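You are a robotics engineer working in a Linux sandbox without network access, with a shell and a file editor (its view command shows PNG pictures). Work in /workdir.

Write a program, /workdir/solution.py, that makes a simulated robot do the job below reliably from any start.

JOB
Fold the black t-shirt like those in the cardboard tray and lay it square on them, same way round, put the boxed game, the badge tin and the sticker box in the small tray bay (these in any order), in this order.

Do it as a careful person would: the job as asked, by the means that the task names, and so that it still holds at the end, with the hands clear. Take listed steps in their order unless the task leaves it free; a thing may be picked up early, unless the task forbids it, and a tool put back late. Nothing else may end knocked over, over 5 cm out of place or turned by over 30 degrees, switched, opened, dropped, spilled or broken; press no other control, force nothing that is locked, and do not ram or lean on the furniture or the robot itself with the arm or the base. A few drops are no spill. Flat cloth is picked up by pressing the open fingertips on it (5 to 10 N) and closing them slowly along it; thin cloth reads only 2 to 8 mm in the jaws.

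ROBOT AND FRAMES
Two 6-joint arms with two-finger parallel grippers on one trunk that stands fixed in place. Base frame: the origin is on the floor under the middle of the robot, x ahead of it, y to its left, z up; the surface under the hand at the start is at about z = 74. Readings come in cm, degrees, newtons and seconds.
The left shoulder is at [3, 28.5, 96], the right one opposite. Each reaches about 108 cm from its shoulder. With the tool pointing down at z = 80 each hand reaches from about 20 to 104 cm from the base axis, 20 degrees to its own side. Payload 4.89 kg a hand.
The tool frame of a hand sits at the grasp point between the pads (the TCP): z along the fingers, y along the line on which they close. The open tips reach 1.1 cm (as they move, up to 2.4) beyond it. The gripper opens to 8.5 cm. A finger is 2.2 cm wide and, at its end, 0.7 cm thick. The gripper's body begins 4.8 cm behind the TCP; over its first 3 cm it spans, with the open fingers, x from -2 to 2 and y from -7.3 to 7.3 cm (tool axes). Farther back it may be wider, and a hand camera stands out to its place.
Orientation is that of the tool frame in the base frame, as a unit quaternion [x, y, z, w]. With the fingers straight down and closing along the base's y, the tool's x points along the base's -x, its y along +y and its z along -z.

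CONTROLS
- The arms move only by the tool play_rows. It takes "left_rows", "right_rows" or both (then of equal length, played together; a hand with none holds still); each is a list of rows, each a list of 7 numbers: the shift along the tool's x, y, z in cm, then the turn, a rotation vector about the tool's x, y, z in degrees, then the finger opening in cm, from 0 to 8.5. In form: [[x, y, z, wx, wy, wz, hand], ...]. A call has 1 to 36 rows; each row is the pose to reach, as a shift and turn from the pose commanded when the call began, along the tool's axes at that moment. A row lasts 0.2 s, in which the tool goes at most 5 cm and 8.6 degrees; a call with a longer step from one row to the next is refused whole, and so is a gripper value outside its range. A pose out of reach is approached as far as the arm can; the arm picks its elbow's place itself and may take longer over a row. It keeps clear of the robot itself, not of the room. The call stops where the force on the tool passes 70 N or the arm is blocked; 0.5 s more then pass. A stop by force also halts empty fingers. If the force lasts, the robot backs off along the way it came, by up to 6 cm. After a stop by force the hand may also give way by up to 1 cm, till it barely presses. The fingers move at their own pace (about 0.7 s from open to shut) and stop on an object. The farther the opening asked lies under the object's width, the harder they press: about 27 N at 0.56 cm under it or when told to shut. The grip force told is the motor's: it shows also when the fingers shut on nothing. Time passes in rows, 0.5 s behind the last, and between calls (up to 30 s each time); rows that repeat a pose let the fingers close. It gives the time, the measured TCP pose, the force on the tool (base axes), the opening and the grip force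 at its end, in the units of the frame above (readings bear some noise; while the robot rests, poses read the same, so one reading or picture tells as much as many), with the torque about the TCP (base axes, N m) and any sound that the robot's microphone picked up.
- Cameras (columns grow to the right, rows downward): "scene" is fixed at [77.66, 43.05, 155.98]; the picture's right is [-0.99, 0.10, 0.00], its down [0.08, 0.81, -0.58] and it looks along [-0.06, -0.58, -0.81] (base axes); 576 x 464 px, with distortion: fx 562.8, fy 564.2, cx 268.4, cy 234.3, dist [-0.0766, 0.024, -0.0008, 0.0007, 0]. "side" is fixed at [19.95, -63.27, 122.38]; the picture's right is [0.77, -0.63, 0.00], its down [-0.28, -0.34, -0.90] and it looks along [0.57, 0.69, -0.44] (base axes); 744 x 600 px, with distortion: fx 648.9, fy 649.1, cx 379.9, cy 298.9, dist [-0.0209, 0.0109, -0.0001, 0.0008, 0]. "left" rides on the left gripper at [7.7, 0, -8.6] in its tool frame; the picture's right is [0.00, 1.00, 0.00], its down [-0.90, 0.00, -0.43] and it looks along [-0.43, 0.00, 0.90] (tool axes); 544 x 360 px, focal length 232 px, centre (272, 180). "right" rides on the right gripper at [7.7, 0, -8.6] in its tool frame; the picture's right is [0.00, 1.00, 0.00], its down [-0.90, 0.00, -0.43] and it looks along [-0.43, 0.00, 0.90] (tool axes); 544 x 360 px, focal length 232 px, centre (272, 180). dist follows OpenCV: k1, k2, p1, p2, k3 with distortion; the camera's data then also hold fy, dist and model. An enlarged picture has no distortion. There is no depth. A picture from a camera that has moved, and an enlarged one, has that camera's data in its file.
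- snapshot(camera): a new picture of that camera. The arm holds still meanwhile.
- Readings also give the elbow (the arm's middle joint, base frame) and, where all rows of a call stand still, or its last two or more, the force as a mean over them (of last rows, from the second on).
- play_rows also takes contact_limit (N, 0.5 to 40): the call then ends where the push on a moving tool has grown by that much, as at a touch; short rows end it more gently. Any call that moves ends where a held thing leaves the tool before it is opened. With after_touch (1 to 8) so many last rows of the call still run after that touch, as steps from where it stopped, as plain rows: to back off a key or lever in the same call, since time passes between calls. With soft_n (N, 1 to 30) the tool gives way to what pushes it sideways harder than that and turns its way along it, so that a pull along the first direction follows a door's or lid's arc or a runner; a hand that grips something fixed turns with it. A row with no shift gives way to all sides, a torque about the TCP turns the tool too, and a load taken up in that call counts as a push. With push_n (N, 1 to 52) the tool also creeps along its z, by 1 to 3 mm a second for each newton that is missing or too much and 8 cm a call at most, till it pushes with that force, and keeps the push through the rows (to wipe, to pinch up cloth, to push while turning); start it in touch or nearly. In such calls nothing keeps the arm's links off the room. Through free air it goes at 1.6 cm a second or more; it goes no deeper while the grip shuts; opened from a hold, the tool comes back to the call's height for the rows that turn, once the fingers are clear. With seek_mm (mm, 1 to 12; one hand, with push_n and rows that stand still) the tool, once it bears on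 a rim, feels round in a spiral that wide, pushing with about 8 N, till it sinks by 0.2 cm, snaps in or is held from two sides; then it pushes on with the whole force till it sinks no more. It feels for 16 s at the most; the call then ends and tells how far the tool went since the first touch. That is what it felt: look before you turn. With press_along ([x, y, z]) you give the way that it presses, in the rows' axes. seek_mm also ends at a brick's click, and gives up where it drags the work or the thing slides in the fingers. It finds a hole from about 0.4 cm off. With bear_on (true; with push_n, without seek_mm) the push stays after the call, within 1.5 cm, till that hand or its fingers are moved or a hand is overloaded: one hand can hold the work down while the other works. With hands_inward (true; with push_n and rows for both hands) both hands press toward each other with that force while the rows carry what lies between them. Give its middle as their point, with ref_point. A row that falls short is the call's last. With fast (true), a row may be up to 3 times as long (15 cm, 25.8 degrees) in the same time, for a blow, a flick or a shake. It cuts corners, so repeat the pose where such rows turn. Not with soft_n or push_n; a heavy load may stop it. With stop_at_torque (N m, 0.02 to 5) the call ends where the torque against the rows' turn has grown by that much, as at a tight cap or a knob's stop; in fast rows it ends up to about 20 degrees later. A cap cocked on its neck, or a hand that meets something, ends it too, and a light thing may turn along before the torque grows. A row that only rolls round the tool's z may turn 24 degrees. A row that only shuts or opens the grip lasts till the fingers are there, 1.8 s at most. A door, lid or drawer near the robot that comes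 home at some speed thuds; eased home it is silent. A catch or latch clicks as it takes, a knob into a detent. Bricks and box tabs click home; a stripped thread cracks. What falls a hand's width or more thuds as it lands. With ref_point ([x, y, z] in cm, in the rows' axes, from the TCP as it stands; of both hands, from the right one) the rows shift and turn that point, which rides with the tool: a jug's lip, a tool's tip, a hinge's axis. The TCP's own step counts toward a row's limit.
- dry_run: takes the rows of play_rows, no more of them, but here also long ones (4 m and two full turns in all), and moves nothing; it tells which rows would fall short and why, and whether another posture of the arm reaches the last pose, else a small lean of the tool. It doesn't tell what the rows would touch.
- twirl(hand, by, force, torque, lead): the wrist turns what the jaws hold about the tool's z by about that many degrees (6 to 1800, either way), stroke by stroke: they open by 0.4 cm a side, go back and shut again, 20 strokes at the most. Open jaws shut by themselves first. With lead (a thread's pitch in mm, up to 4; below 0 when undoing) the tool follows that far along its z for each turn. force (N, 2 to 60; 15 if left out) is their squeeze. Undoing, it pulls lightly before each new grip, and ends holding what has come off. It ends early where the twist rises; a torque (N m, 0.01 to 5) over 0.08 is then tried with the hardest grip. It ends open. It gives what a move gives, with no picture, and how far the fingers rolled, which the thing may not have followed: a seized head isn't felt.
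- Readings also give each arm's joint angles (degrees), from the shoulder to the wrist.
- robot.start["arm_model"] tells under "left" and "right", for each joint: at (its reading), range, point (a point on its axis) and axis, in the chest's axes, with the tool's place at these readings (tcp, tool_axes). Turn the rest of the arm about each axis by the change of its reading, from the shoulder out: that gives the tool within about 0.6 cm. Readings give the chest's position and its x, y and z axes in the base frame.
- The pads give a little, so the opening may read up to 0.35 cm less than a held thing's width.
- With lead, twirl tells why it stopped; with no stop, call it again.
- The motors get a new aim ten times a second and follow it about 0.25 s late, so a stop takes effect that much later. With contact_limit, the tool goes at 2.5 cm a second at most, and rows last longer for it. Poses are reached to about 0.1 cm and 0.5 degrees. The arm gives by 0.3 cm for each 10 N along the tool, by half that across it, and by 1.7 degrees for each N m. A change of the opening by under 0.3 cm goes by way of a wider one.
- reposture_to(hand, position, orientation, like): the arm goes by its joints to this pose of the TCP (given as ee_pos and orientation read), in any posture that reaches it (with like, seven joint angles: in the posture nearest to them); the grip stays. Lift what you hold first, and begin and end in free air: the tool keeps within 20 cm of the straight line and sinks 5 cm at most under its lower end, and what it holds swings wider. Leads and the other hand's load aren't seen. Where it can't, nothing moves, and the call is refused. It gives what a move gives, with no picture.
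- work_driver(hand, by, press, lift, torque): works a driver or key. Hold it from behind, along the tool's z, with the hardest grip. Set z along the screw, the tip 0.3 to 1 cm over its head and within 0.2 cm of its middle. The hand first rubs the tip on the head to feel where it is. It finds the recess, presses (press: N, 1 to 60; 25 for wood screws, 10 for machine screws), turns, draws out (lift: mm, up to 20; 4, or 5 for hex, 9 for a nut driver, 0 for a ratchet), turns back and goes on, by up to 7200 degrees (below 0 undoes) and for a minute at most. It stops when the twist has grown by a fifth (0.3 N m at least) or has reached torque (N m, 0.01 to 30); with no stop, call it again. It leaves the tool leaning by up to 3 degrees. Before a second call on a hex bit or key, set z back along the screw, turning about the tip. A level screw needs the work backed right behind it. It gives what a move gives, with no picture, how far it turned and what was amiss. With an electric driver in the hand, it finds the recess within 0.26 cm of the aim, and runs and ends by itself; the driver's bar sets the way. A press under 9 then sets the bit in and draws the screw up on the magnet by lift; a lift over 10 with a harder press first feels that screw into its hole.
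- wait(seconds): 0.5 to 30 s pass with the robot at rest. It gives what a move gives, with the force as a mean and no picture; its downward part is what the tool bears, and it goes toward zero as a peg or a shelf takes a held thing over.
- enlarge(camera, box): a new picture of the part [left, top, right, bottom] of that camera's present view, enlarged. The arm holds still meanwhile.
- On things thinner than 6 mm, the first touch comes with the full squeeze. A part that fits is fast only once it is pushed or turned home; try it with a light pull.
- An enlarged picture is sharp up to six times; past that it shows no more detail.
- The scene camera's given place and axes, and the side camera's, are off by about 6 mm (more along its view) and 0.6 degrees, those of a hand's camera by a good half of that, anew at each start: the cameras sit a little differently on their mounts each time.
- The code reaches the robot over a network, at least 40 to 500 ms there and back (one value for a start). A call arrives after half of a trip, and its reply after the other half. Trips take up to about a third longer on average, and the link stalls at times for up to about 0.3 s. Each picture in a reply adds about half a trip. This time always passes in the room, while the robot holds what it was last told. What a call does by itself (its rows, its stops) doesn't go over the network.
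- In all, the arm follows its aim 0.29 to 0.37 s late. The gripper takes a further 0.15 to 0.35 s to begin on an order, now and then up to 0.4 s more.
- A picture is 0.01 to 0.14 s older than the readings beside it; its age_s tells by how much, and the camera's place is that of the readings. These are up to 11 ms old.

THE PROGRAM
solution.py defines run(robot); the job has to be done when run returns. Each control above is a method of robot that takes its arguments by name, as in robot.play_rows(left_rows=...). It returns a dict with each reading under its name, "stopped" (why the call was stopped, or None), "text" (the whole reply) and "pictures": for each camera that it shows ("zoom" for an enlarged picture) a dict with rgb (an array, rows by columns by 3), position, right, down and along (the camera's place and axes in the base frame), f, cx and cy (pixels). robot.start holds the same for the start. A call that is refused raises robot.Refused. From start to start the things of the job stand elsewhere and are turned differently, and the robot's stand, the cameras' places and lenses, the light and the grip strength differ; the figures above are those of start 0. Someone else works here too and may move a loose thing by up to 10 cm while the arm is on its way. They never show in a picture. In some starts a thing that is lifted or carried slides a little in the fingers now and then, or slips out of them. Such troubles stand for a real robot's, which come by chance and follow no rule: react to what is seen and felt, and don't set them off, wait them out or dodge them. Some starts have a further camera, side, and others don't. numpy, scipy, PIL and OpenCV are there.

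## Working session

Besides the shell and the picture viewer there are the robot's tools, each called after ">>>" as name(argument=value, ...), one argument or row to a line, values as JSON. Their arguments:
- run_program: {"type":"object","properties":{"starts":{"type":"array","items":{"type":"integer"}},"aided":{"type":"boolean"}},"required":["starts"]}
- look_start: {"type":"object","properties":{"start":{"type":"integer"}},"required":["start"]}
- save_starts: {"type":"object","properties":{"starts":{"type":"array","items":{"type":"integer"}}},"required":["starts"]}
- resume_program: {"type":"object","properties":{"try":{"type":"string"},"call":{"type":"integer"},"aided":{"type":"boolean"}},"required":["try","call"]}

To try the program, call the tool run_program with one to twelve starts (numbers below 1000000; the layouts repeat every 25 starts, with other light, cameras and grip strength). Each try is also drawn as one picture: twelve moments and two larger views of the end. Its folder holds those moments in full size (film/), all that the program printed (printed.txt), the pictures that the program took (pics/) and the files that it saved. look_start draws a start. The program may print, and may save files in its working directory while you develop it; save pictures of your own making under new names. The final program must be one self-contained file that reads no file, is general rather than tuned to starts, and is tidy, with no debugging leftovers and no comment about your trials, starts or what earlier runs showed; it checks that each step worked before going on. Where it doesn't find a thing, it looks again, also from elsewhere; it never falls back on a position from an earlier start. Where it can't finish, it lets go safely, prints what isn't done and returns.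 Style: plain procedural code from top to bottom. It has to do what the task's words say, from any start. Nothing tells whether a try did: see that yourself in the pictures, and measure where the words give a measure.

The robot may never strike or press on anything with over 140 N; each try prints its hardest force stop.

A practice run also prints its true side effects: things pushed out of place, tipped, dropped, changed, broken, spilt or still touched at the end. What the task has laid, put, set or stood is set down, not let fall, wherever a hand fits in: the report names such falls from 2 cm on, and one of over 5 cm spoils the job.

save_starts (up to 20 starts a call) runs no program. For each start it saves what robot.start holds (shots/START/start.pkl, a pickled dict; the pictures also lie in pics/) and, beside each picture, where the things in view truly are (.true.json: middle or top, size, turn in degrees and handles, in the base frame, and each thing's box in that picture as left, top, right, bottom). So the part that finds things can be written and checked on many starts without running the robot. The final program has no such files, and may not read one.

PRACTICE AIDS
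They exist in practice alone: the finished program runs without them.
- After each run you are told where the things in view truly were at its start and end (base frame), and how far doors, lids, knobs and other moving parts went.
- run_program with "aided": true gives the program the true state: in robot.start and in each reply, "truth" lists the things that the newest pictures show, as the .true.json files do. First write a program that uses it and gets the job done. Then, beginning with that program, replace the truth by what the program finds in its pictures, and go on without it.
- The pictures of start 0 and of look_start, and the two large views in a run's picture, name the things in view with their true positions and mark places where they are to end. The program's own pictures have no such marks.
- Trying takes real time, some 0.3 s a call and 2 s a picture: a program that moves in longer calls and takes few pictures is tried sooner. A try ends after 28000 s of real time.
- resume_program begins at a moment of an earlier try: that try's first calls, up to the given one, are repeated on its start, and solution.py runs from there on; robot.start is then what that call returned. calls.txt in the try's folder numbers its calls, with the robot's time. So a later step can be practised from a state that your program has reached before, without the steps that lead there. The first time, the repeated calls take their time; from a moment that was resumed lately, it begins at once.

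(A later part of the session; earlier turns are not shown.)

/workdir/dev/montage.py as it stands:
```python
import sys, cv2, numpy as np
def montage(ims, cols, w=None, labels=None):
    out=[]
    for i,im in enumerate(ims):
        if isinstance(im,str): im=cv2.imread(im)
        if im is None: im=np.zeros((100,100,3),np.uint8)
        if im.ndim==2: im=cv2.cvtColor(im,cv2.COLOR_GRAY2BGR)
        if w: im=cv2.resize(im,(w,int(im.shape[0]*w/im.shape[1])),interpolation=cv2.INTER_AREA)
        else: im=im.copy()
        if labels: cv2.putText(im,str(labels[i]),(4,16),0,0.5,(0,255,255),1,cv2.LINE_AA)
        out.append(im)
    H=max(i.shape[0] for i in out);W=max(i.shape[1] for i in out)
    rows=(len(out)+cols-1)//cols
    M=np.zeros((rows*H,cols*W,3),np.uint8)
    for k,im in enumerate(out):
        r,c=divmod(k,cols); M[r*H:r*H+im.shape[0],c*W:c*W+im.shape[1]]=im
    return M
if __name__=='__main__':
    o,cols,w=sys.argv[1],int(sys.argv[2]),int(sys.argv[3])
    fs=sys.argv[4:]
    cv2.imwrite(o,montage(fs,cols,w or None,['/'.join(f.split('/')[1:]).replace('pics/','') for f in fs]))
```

View /workdir/view/a.png

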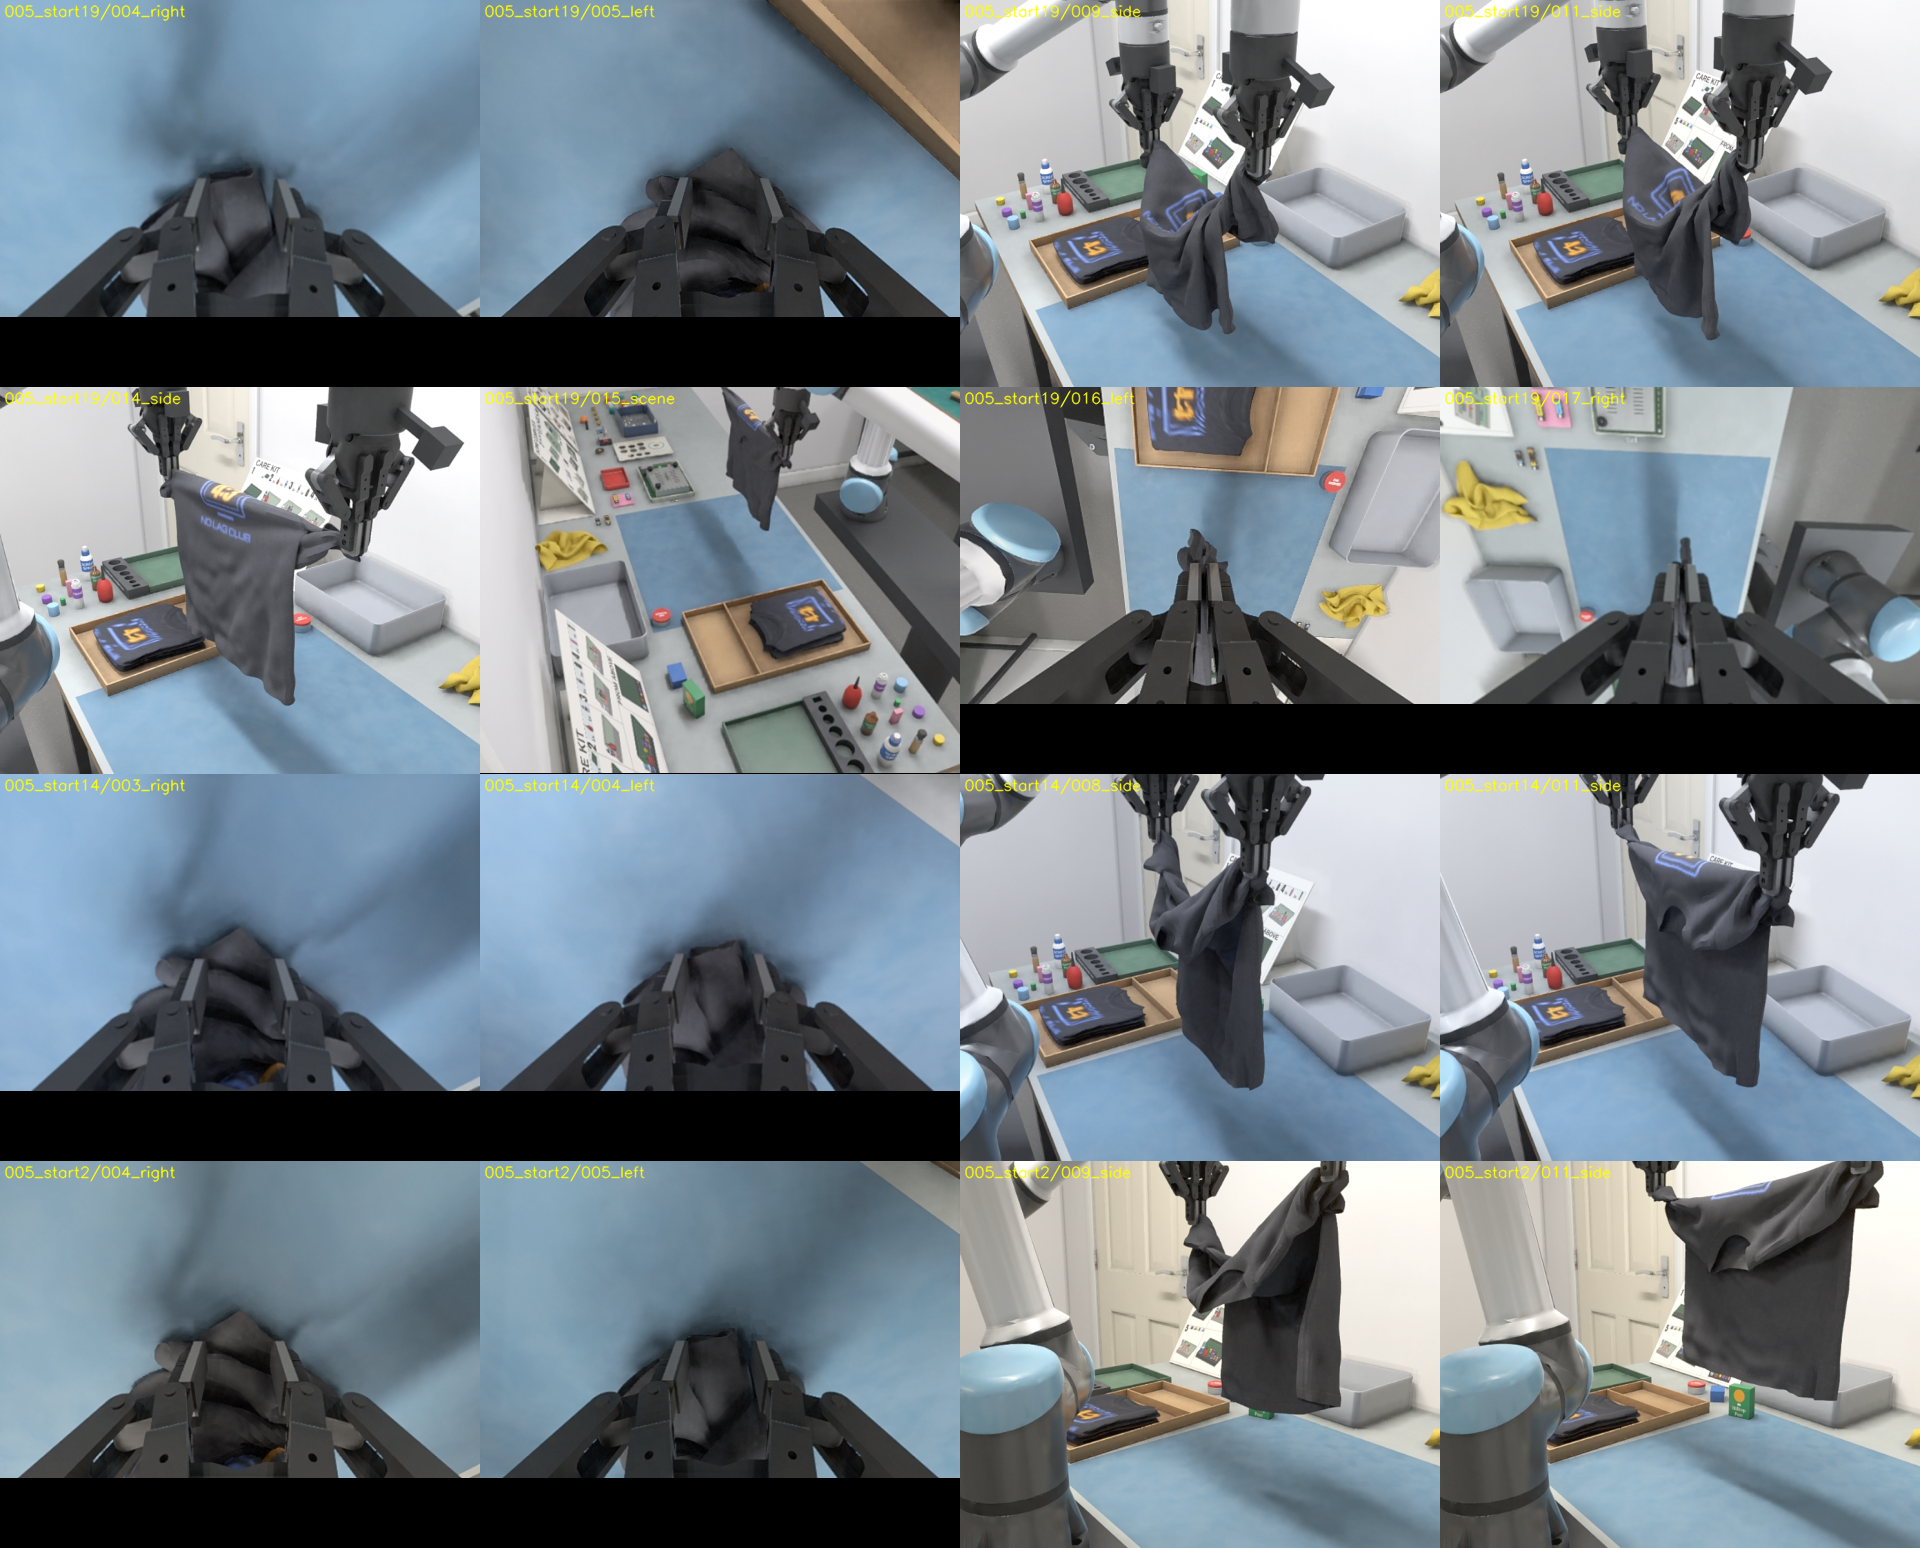

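```bash
cd /workdir
cat > dev/core.py <<'E'
import cv2
import numpy as np
from scipy import ndimage, optimize
from scipy.spatial.transform import Rotation as Rot

HANDS = ("left", "right")
TABLE = 74.0
state = {}


class Trouble(Exception):
    """A step that cannot be finished."""


# ---------------------------------------------------------------- geometry

def unit(v):
    v = np.asarray(v, float)
    return v / max(np.linalg.norm(v), 1e-9)


def heading(v):
    return float(np.degrees(np.arctan2(v[1], v[0])))


def towards(angle):
    return np.array([np.cos(np.radians(angle)), np.sin(np.radians(angle))])


def left_of(v):
    return np.array([-v[1], v[0]])


def wrap(angle, period=360.0):
    return (angle + period / 2) % period - period / 2


def at(xy, height):
    """The point that lies this high over a place on the table."""
    return np.array([xy[0], xy[1], TABLE + height])


def tool(yaw=0.0, lean=0.0, lean_to=0.0):
    """Fingers down, turned by yaw, then leaned so that they point towards the heading lean_to."""
    tilt = Rot.from_rotvec(-np.radians(lean) * np.append(left_of(towards(lean_to)), 0.0))
    return tilt * Rot.from_euler("z", yaw, degrees=True) * Rot.from_quat([0, 1, 0, 0])


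def tip_length(opening):
    """How far the fingertips reach beyond the TCP."""
    return float(np.interp(opening, [0, 2, 3, 4, 5, 6, 7, 8.5], [2.4, 2.36, 2.29, 2.18, 2.03, 1.83, 1.58, 1.1]))


def tip_pose(point, turn, opening):
    """The waypoint (TCP, orientation, opening) that has the middle of the fingertips at the point."""
    return np.asarray(point, float) - turn.apply([0, 0, tip_length(opening)]), turn, opening


def arm_at(hand, place, turn):
    """For a TCP pose: the stretch from shoulder to wrist in cm, and the angle of the last joint."""
    side = 1 if hand == "left" else -1
    along, across = turn.apply([0, 0, 1]), turn.apply([1, 0, 0])
    wrist = place - 24.2 * along - state["base"][hand]
    out = towards(heading(wrist) + side * np.degrees(np.arcsin(min(1.0, 13.4 / np.linalg.norm(wrist[:2])))))
    normal = np.append(left_of(out), 0.0)
    link = unit(np.cross(along, normal))
    joint = wrist - 10.0 * link
    roll = np.degrees(np.arctan2(np.cross(across, link) @ along, -across @ link))
    return float(np.hypot(joint[:2] @ out, joint[2])), float(roll)


def reaches(hand, place, turn):
    stretch, roll = arm_at(hand, place, turn)
    return stretch < 79.5 and abs(roll) < 168


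def outward(hand, point):
    """The heading from an arm's base to a point."""
    return heading(np.asarray(point)[:2] - state["base"][hand][:2])


def reaching_tool(hand, point, yaw, least=0):
    """The tool at this yaw, leaned away from the arm's base just enough for its tips to reach the point."""
    for lean in range(least, 66, 3):
        turn = tool(yaw, lean, outward(hand, point))
        if arm_at(hand, *tip_pose(point, turn, 0)[:2])[0] < 78.5:
            break
    return turn


# ---------------------------------------------------------------- moving

def note(reply):
    if "left_ee_pos" in reply:
        state["now"] = reply
    dbg_note(reply)  #DBG
    return reply


def place_of(hand):
    return np.array(state["now"][hand + "_ee_pos"], float)


def turn_of(hand):
    return Rot.from_quat(state["now"][hand + "_orientation"])


def width_of(hand):
    return state["now"][hand + "_width"]


def tips_of(hand):
    return place_of(hand) + turn_of(hand).apply([0, 0, tip_length(width_of(hand))])


def here(hand, shift=(0, 0, 0), opening=None):
    """The waypoint where the hand is now, shifted along the base axes."""
    return place_of(hand) + shift, turn_of(hand), state["grip"][hand] if opening is None else opening


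def lean_and_yaw(hand, place, turn):
    """An orientation as a tilt vector and a yaw; the yaw is counted the way round that the wrist can go."""
    along = turn.apply([0, 0, 1])
    tilt = unit(np.cross([0, 0, -1], along)) * np.arccos(np.clip(-along[2], -1, 1))
    yaw = heading((Rot.from_rotvec(-tilt) * turn).apply([-1, 0, 0]))
    rough = outward(hand, place) - arm_at(hand, place, turn)[1]
    return np.append(tilt, np.radians(rough + wrap(yaw - rough)))


def move(robot, routes, step=4.6, swing=7.8, **options):
    """Takes each hand of routes through its waypoints, the hands in step; gives why it stopped, or None."""
    poses = {hand: [] for hand in routes}
    last = {hand: here(hand) for hand in routes}
    for leg in zip(*routes.values()):
        goal = dict(zip(routes, leg))
        angles = {hand: (lean_and_yaw(hand, *last[hand][:2]), lean_and_yaw(hand, *goal[hand][:2])) for hand in routes}
        count = 1
        for hand, (first, second) in angles.items():
            count = max(count, np.linalg.norm(goal[hand][0] - last[hand][0]) / step,
                        1.1 * np.degrees(np.linalg.norm(second - first)) / swing)
        count = int(np.ceil(count))
        for hand, (first, second) in angles.items():
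            for part in np.arange(1, count + 1) / count:
                mix = first + part * (second - first)
                poses[hand].append((last[hand][0] + part * (goal[hand][0] - last[hand][0]),
                                    Rot.from_rotvec(mix[:3]) * tool(np.degrees(mix[3])), goal[hand][2]))
        last = goal
    for begin in range(0, max(map(len, poses.values())), 36):
        rows = {}
        for hand in routes:
            back = turn_of(hand).inv()
            rows[hand + "_rows"] = [
                [*map(float, back.apply(place - place_of(hand))),
                 *map(float, (back * turn).as_rotvec(degrees=True)), float(opening)]
                for place, turn, opening in poses[hand][begin:begin + 36]]
            state["grip"][hand] = rows[hand + "_rows"][-1][6]
        stopped = note(robot.play_rows(**rows, **options))["stopped"]
        dbg_move(rows, options, {h: poses[h][begin:begin + 36][-1] for h in routes})  #DBG
        if stopped:
            return stopped
    return None


def travel(robot, routes):
    """A brisk move of empty hands through free air."""
    return move(robot, routes, step=9.0, swing=18.0, fast=True)


def set_up(robot):
    state.clear()
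    note(robot.start)
    chest = np.array(robot.start["chest position"], float)
    state["base"] = {hand: chest + robot.start["arm_model"][hand]["point"][0] for hand in HANDS}
    state["grip"] = {hand: 8.5 for hand in HANDS}

E
cat > dev/dbg.py <<'E'

import time as _time, pickle as _pickle, sys as _sys
_D = {'t0': _time.time(), 'n': 0, 'k': 0}
def log(*a):
    with open('log.txt', 'a') as f:
        print(*[np.round(x, 2).tolist() if isinstance(x, (np.ndarray, float, np.floating)) else x for x in a], file=f)
def dbg_note(r):
    if r.get('truth'):
        for t in r['truth']:
            if t['name'] == 'folded black t-shirt' and t['centre'][2] < 76.5: continue
            _D[t['name']] = t
def dbg_move(rows, options, goals):
    r = state['now']
    f = _sys._getframe(2)
    if f.f_code.co_name == 'travel': f = f.f_back
    keys = ('t:', 'left_', 'right_', 'chest', 'left joints', 'right joints', 'truth')
    extra = ' | '.join(l for l in r['text'].split('\n') if not l.startswith(keys))
    log(f"[{f.f_code.co_name}] t={r['t']} real={_time.time()-_D['t0']:.0f} n={len(next(iter(rows.values())))}",
        *[f"{h[0]}:{np.round(tips_of(h)-[0,0,74],1).tolist()} e{np.linalg.norm(place_of(h)-goals[h][0]):.1f} F{r[h+'_ft_force']} w{r[h+'_width']} g{r[h+'_finger_force']}" for h in goals], extra[:300])
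def dbg_shirt():
    t = _D.get('black t-shirt')
    if t: log('   TRUE', t['own_corners'], t['neck'], t['lies_open'], t['top_z'])
def dbg_snap(robot, name, point=None, radius=30, cams=('scene', 'side')):
    for c in cams:
        try: r = robot.snapshot(camera=c)
        except robot.Refused: continue
        dbg_note(r)
        dbg_save(name + '_' + c, r['pictures'][c]['rgb'])
    dbg_shirt()
def dbg_save(name, rgb):
    _D['k'] += 1
    cv2.imwrite(f"d{_D['k']:02d}_{name}.png", rgb[..., ::-1] if rgb.ndim == 3 else rgb)
def dbg_dump(name, obj):
    _D['k'] += 1
    _pickle.dump(obj, open(f"d{_D['k']:02d}_{name}.pkl", 'wb'))

E
cat > dev/kin.py <<'E'
import pickle, numpy as np
exec(open('/workdir/dev/core.py').read()); exec(open('/workdir/dev/dbg.py').read())
class R: start=pickle.load(open('/workdir/shots/0/start.pkl','rb'))
set_up(R)
def links(hand, place, turn):
    side = 1 if hand == "left" else -1
    B=state['base'][hand]
    along, across = turn.apply([0, 0, 1]), turn.apply([1, 0, 0])
    wrist = place - 24.2 * along - B
    out = towards(heading(wrist) + side * np.degrees(np.arcsin(min(1.0, 13.4 / np.linalg.norm(wrist[:2])))))
    n = np.append(left_of(out), 0.0); o=np.append(out,0)
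    link = unit(np.cross(along, n)); j = wrist - 10.0 * link
    r,z=j@o,j[2]; d=min(np.hypot(r,z),81.6)
    a=np.arctan2(z,r)+np.arccos((42.5**2+d*d-39.2**2)/(2*42.5*d))
    e=42.5*(np.cos(a)*o+np.sin(a)*np.array([0,0,1.]))
    i=-side*n
    w1=r*o+[0,0,z]+0.7*i
    y=turn.apply([0,1,0])
    L={'sh':(0*i,13.8*i,6.5),'up':(13.8*i,13.8*i+e,5.5),'el':(13.8*i+e,e,6),'fo':(e+.7*i,w1,4.2),'w1':(w1,j,4.2),'w2':(j,wrist,4.2),'w3':(wrist,place-B-8*along,4.2),
       'fi':(place-B-8*along,place-B+1*along,1.5),'kn':(place-B-6*along-5*y,place-B-6*along+5*y,2),'cam':(place-B-9*along,place-B-9.5*along+8*across,2.5)}
    return {k:(a+B,b+B,r) for k,(a,b,r) in L.items()}
def clear(l,r):
    A,Bb=links('left',*l[:2]),links('right',*r[:2]); best=(99,)
    t=np.linspace(0,1,15)[:,None]
    for ka,(a0,a1,ra) in A.items():
        for kb,(b0,b1,rb) in Bb.items():
            d=np.linalg.norm((a0+t*(a1-a0))[:,None]-(b0+t*(b1-b0))[None],axis=2).min()-ra-rb
            if d<best[0]: best=(round(float(d),1),ka,kb)
    return best
if __name__=='__main__':
    print(arm_at('left',np.array([48.01,-0.07,92.16]),tool(0,25,180)), 'j7=24.9', np.sqrt(42.5**2+39.2**2+2*42.5*39.2*np.cos(np.radians(84.3))))
    print(arm_at('right',np.array([56.78,-38.58,112.07]),tool(0,25,180)), 'j7=-8.6', np.sqrt(42.5**2+39.2**2+2*42.5*39.2*np.cos(np.radians(72.8))))
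    for y in (0,90,150,-170): print(y, arm_at('right',np.array([56.78,-38.58,112.07]),tool(y)), np.degrees(lean_and_yaw('right',np.array([56.78,-38.58,112.07]),tool(y,20,30))))
    for xl,xr,y,z,lean in [(28,72,-20,45,0),(28,72,-35,20,20),(28,72,-52,3,20),(28,72,-52,3,45),(33,70,-52,3,45),(33,70,-56,3,45),(36,70,-56,3,45),(36,70,-56,3,60),(33,70,-45,3,45)]:
        l=tip_pose(at((xl,y),z),tool(0,lean,-90),0); r=tip_pose(at((xr,y),z),tool(150),0)
        print(xl,xr,y,z,lean,np.round(arm_at('left',*l[:2])),np.round(arm_at('right',*r[:2])),clear(l,r))
    print('regrasp')
    for pl,pr,yl,yr in [((36,-22),(66,-22),0,150),((66,-22),(36,-22),-180,0),((66,-30),(36,-22),-180,0),((36,-30),(66,-22),0,150)]:
      for z in (0,25,48):
        l=tip_pose(at(pl,z),reaching_tool('left',at(pl,z),yl),0); r=tip_pose(at(pr,z),reaching_tool('right',at(pr,z),yr),0)
        print(pl,pr,z,np.round(arm_at('left',*l[:2])),np.round(arm_at('right',*r[:2])),clear(l,r), np.round(np.degrees(np.arccos(-l[1].apply([0,0,1])[2]))))
    print('lay')
    for x,z,yc in [(22,48,-45),(22,48,-35),(30,38,-45),(45,22,-45),(67,1,-45),(72,1,-45)]:
        pl,pr=(x,yc+15),(x,yc-15)
        l=tip_pose(at(pl,z),reaching_tool('left',at(pl,z),-90),0); r=tip_pose(at(pr,z),reaching_tool('right',at(pr,z),90),0)
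        print(pl,pr,z,np.round(arm_at('left',*l[:2])),np.round(arm_at('right',*r[:2])),clear(l,r), np.round(np.degrees(np.arccos(-l[1].apply([0,0,1])[2]))))
E
python3 dev/kin.py
```

```text
(60.58545814950387, -25.09019195664757) j7=24.9 60.61207310549447
(65.82269750890704, -8.587026392357023) j7=-8.6 65.78897493309015
0 (56.12870013738235, -11.41217410105473) [ 1.00000000e+01 -1.73205081e+01  0.00000000e+00  1.06581410e-14]
90 (56.12870013738235, -101.41217410105472) [ 10.         -17.32050808   0.          90.        ]
150 (56.12870013738235, -161.41217410105475) [ 10.         -17.32050808   0.         150.        ]
-170 (56.12870013738235, 158.58782589894528) [  10.          -17.32050808    0.         -170.        ]
28 72 -20 45 0 [ 74. -59.] [  77. -143.] (-4.0, 'w3', 'el')
28 72 -35 20 20 [ 64. -63.] [  60. -156.] (-0.2, 'w2', 'up')
28 72 -52 3 20 [ 77. -68.] [  56. -170.] (0.0, 'w1', 'up')
28 72 -52 3 45 [ 70. -71.] [  56. -170.] (4.6, 'w3', 'up')
33 70 -52 3 45 [ 72. -68.] [  54. -171.] (8.8, 'w2', 'up')
33 70 -56 3 45 [ 75. -69.] [  55. -174.] (8.4, 'w1', 'sh')
36 70 -56 3 45 [ 76. -68.] [  55. -174.] (11.0, 'w2', 'up')
36 70 -56 3 60 [ 75. -73.] [  55. -174.] (13.7, 'w2', 'up')
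33 70 -45 3 45 [ 65. -66.] [  53. -165.] (10.3, 'w2', 'up')
regrasp
(36, -22) (66, -22) 0 [ 60. -54.] [  52. -144.] (11.7, 'w3', 'w2') 0.0
(36, -22) (66, -22) 25 [ 66. -54.] [  60. -144.] (8.4, 'w2', 'fo') 0.0
(36, -22) (66, -22) 48 [ 78. -54.] [  74. -144.] (1.8, 'cam', 'el') 3.0
(66, -22) (36, -22) 0 [ 77. 142.] [24. 12.] (14.6, 'w2', 'w3') 0.0
(66, -22) (36, -22) 25 [ 78. 142.] [38. 12.] (13.0, 'w2', 'w3') 9.0
(66, -22) (36, -22) 48 [ 78. 142.] [58. 12.] (12.0, 'w2', 'w3') 30.0
(66, -30) (36, -22) 0 [ 77. 138.] [24. 12.] (10.9, 'w1', 'w3') 12.0
(66, -30) (36, -22) 25 [ 78. 138.] [38. 12.] (9.3, 'w1', 'w3') 21.0
(66, -30) (36, -22) 48 [ 78. 137.] [58. 12.] (8.2, 'w1', 'w3') 42.0
(36, -30) (66, -22) 0 [ 67. -57.] [  52. -144.] (8.5, 'fo', 'w1') 0.0
(36, -30) (66, -22) 25 [ 73. -57.] [  60. -144.] (1.3, 'w2', 'fo') 0.0
(36, -30) (66, -22) 48 [ 78. -57.] [  74. -144.] (-0.3, 'cam', 'el') 15.0
lay
(22, -30) (22, -60) 48 [77. 23.] [  54. -172.] (-1.1, 'cam', 'el') 9.0
(22, -20) (22, -50) 48 [74. 27.] [  53. -165.] (3.4, 'fi', 'up') 0.0
(30, -30) (30, -60) 38 [77. 29.] [  46. -153.] (6.2, 'kn', 'up') 0.0
(45, -30) (45, -60) 22 [76. 38.] [  41. -133.] (15.9, 'w2', 'w1') 0.0
(67, -30) (67, -60) 1 [78. 49.] [  52. -119.] (21.3, 'w3', 'w1') 12.0
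(72, -30) (72, -60) 1 [78. 51.] [  57. -117.] (23.7, 'w3', 'w2') 21.0
```

```bash
cd /workdir; cat > dev/vis.py <<'E'

# ---------------------------------------------------------------- cameras and maps

CELL = 0.25
MAP_FROM = np.array([10.0, -100.0])
MAP_SHAPE = (400, 640)


def project(picture, points):
    rel = np.asarray(points, float) - picture["position"]
    depth = np.maximum(rel @ picture["along"], 1e-3)
    return np.stack([picture["cx"] + picture["f"] * (rel @ picture["right"]) / depth,
                     picture["cy"] + picture["f"] * (rel @ picture["down"]) / depth], -1) - 0.5


def to_place(cells):
    """From (row, column) of a map to (x, y) on the table."""
    return np.asarray(cells, float) * CELL + MAP_FROM


def to_cell(places):
    return (np.asarray(places, float) - MAP_FROM) / CELL


GRID = to_place(np.moveaxis(np.indices(MAP_SHAPE), 0, -1))


def plan_view(picture, height=0.0):
    """The picture as a map of the level that lies this high over the table, and which cells it shows."""
    pixels = project(picture, np.dstack([GRID, np.full(MAP_SHAPE, TABLE + height)])).astype(np.float32)
    colours = cv2.remap(np.ascontiguousarray(picture["rgb"]), pixels, None, cv2.INTER_LINEAR)
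    free = picture.get("free", np.ones(picture["rgb"].shape[:2], np.uint8))
    return colours, cv2.remap(free * np.uint8(255), pixels, None, cv2.INTER_LINEAR) == 255
E
cat > dev/t1.py <<'E'
import pickle, json, glob, sys
sys.path.insert(0,'dev')
from montage import montage
for f in ('core','dbg','vis'): exec(open(f'/workdir/dev/{f}.py').read())
def truth(s):
    T={}
    for s2 in (s,s+25,s-25):
      for f in glob.glob(f'shots/{s2}/pics/*.true.json'):
        for t in json.load(open(f))['things']:
            if t['name']=='folded black t-shirt' and t['centre'][2]<76.5: continue
            T[t['name']]=t
    return T
if __name__=='__main__':
  ims=[]
  for s in range(40):
    d=pickle.load(open(f'shots/{s}/start.pkl','rb')); T=truth(s)
    off=np.array(T['care caddy']['centre'][:2])-[62.6,32]
    im,ok=plan_view(d['pictures']['right'])
    c=np.array(T['black t-shirt']['centre'][:2])
    def col(p,r=2):
        m=(np.linalg.norm(GRID-p,axis=2)<r)&ok
        return np.median(im[m],axis=0).astype(int).tolist() if m.any() else None
    tub=T.get('grey washing tub'); tb=''
    if tub:
        u=towards(tub['yaw']); P=np.array([np.array(tub['centre'][:2])+a*u*tub['size'][0]/2+b*left_of(u)*tub['size'][1]/2 for a in(-1,1) for b in (-1,1)])
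        P=P[np.argsort(P[:,0])[:2]]; P=P[np.argsort(P[:,1])]
        tb=(np.round(P-off,1).tolist())
    print(s,np.round(off),'mat',col(off+[62,-35]),'shirt',col(c,4),'tub',tb, d['pictures']['right']['f'])
    if s<20: ims.append(d['pictures']['right']['rgb'][...,::-1])
  cv2.imwrite('view/a.png',montage(ims,5,380,range(40)))
E
python3 dev/t1.py
```

```text
0 [0. 0.] mat [75, 104, 133] shirt [50, 50, 56] tub  231.6
1 [-5.  5.] mat [92, 118, 138] shirt [78, 74, 75] tub  231.6
2 [-5.  0.] mat [88, 115, 131] shirt [66, 63, 63] tub [[86.0, -32.9], [86.0, -2.9]] 231.6
3 [-5.  5.] mat [76, 105, 136] shirt [65, 67, 74] tub  231.6
4 [ 5. 15.] mat [98, 140, 178] shirt [75, 78, 88] tub  231.6
5 [-5.  5.] mat [68, 94, 121] shirt [63, 64, 71] tub [[85.7, -36.0], [85.7, -6.0]] 231.6
6 [-5.  5.] mat [103, 136, 166] shirt [39, 38, 40] tub [[77.9, -34.0], [82.6, -4.4]] 231.6
7 [ 0. -5.] mat [61, 87, 116] shirt [50, 52, 61] tub [[85.1, -36.6], [84.5, -6.6]] 231.6
8 [-5.  5.] mat [77, 106, 126] shirt [82, 83, 85] tub [[72.3, -35.7], [86.8, -9.5]] 231.6
9 [-5.  5.] mat [69, 95, 118] shirt [60, 60, 65] tub [[86.3, -35.0], [84.7, -5.0]] 231.6
10 [-5. -5.] mat [107, 138, 158] shirt [79, 74, 74] tub  231.6
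11 [-5.  0.] mat [59, 83, 101] shirt [47, 49, 51] tub [[80.0, -37.3], [82.1, -7.3]] 231.6
12 [ 5. 15.] mat [75, 96, 109] shirt [60, 56, 54] tub  231.6
13 [ 0. 10.] mat [71, 100, 130] shirt [68, 71, 80] tub  231.6
14 [-5.  5.] mat [76, 108, 143] shirt [65, 68, 78] tub [[79.5, -40.1], [82.6, -10.3]] 231.6
15 [-5. -5.] mat [69, 96, 120] shirt [64, 65, 71] tub  231.6
16 [0. 5.] mat [64, 90, 114] shirt [55, 55, 61] tub  231.6
17 [-5.  0.] mat [98, 139, 178] shirt None tub [[83.4, -39.4], [82.8, -9.4]] 231.6
18 [-5.  5.] mat [110, 148, 188] shirt None tub [[85.6, -31.1], [86.2, -1.1]] 231.6
19 [ 0. -5.] mat [86, 123, 154] shirt [77, 81, 89] tub  231.6
20 [ 0. 10.] mat [64, 85, 103] shirt [64, 62, 65] tub  231.6
21 [ 5. 15.] mat [72, 101, 127] shirt [64, 67, 72] tub  231.6
22 [ 0. 10.] mat [102, 145, 175] shirt [89, 94, 100] tub  231.6
23 [ 0. -5.] mat [65, 95, 128] shirt [59, 63, 73] tub  231.6
24 [0. 0.] mat [66, 94, 120] shirt [60, 62, 69] tub  231.6
25 [0. 0.] mat [77, 110, 134] shirt [77, 80, 84] tub  231.6
26 [-5.  5.] mat [61, 84, 104] shirt [64, 65, 69] tub  231.6
27 [-5.  0.] mat [78, 109, 139] shirt [62, 64, 70] tub [[86.0, -32.9], [86.0, -2.9]] 231.6
28 [-5.  5.] mat [74, 99, 122] shirt [66, 65, 69] tub  231.6
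29 [ 5. 15.] mat [93, 129, 156] shirt [74, 75, 79] tub  231.6
30 [-5.  5.] mat [111, 148, 180] shirt None tub [[85.7, -36.0], [85.7, -6.0]] 231.6
31 [-5.  5.] mat [59, 86, 116] shirt [48, 51, 59] tub [[77.9, -34.0], [82.6, -4.4]] 231.6
32 [ 0. -5.] mat [81, 117, 158] shirt None tub [[85.1, -36.6], [84.5, -6.6]] 231.6
33 [-5.  5.] mat [59, 82, 115] shirt [65, 66, 80] tub [[72.3, -35.7], [86.8, -9.5]] 231.6
34 [-5.  5.] mat [98, 144, 184] shirt None tub [[86.3, -35.0], [84.7, -5.0]] 231.6
35 [-5. -5.] mat [77, 103, 126] shirt [55, 54, 57] tub  231.6
36 [-5.  0.] mat [85, 114, 140] shirt None tub [[80.0, -37.3], [82.1, -7.3]] 231.6
37 [ 5. 15.] mat [70, 93, 113] shirt [55, 54, 57] tub  231.6
38 [ 0. 10.] mat [73, 94, 116] shirt [56, 53, 56] tub  231.6
39 [-5.  5.] mat [83, 113, 143] shirt [64, 64, 71] tub [[79.5, -40.1], [82.6, -10.3]] 231.6
```

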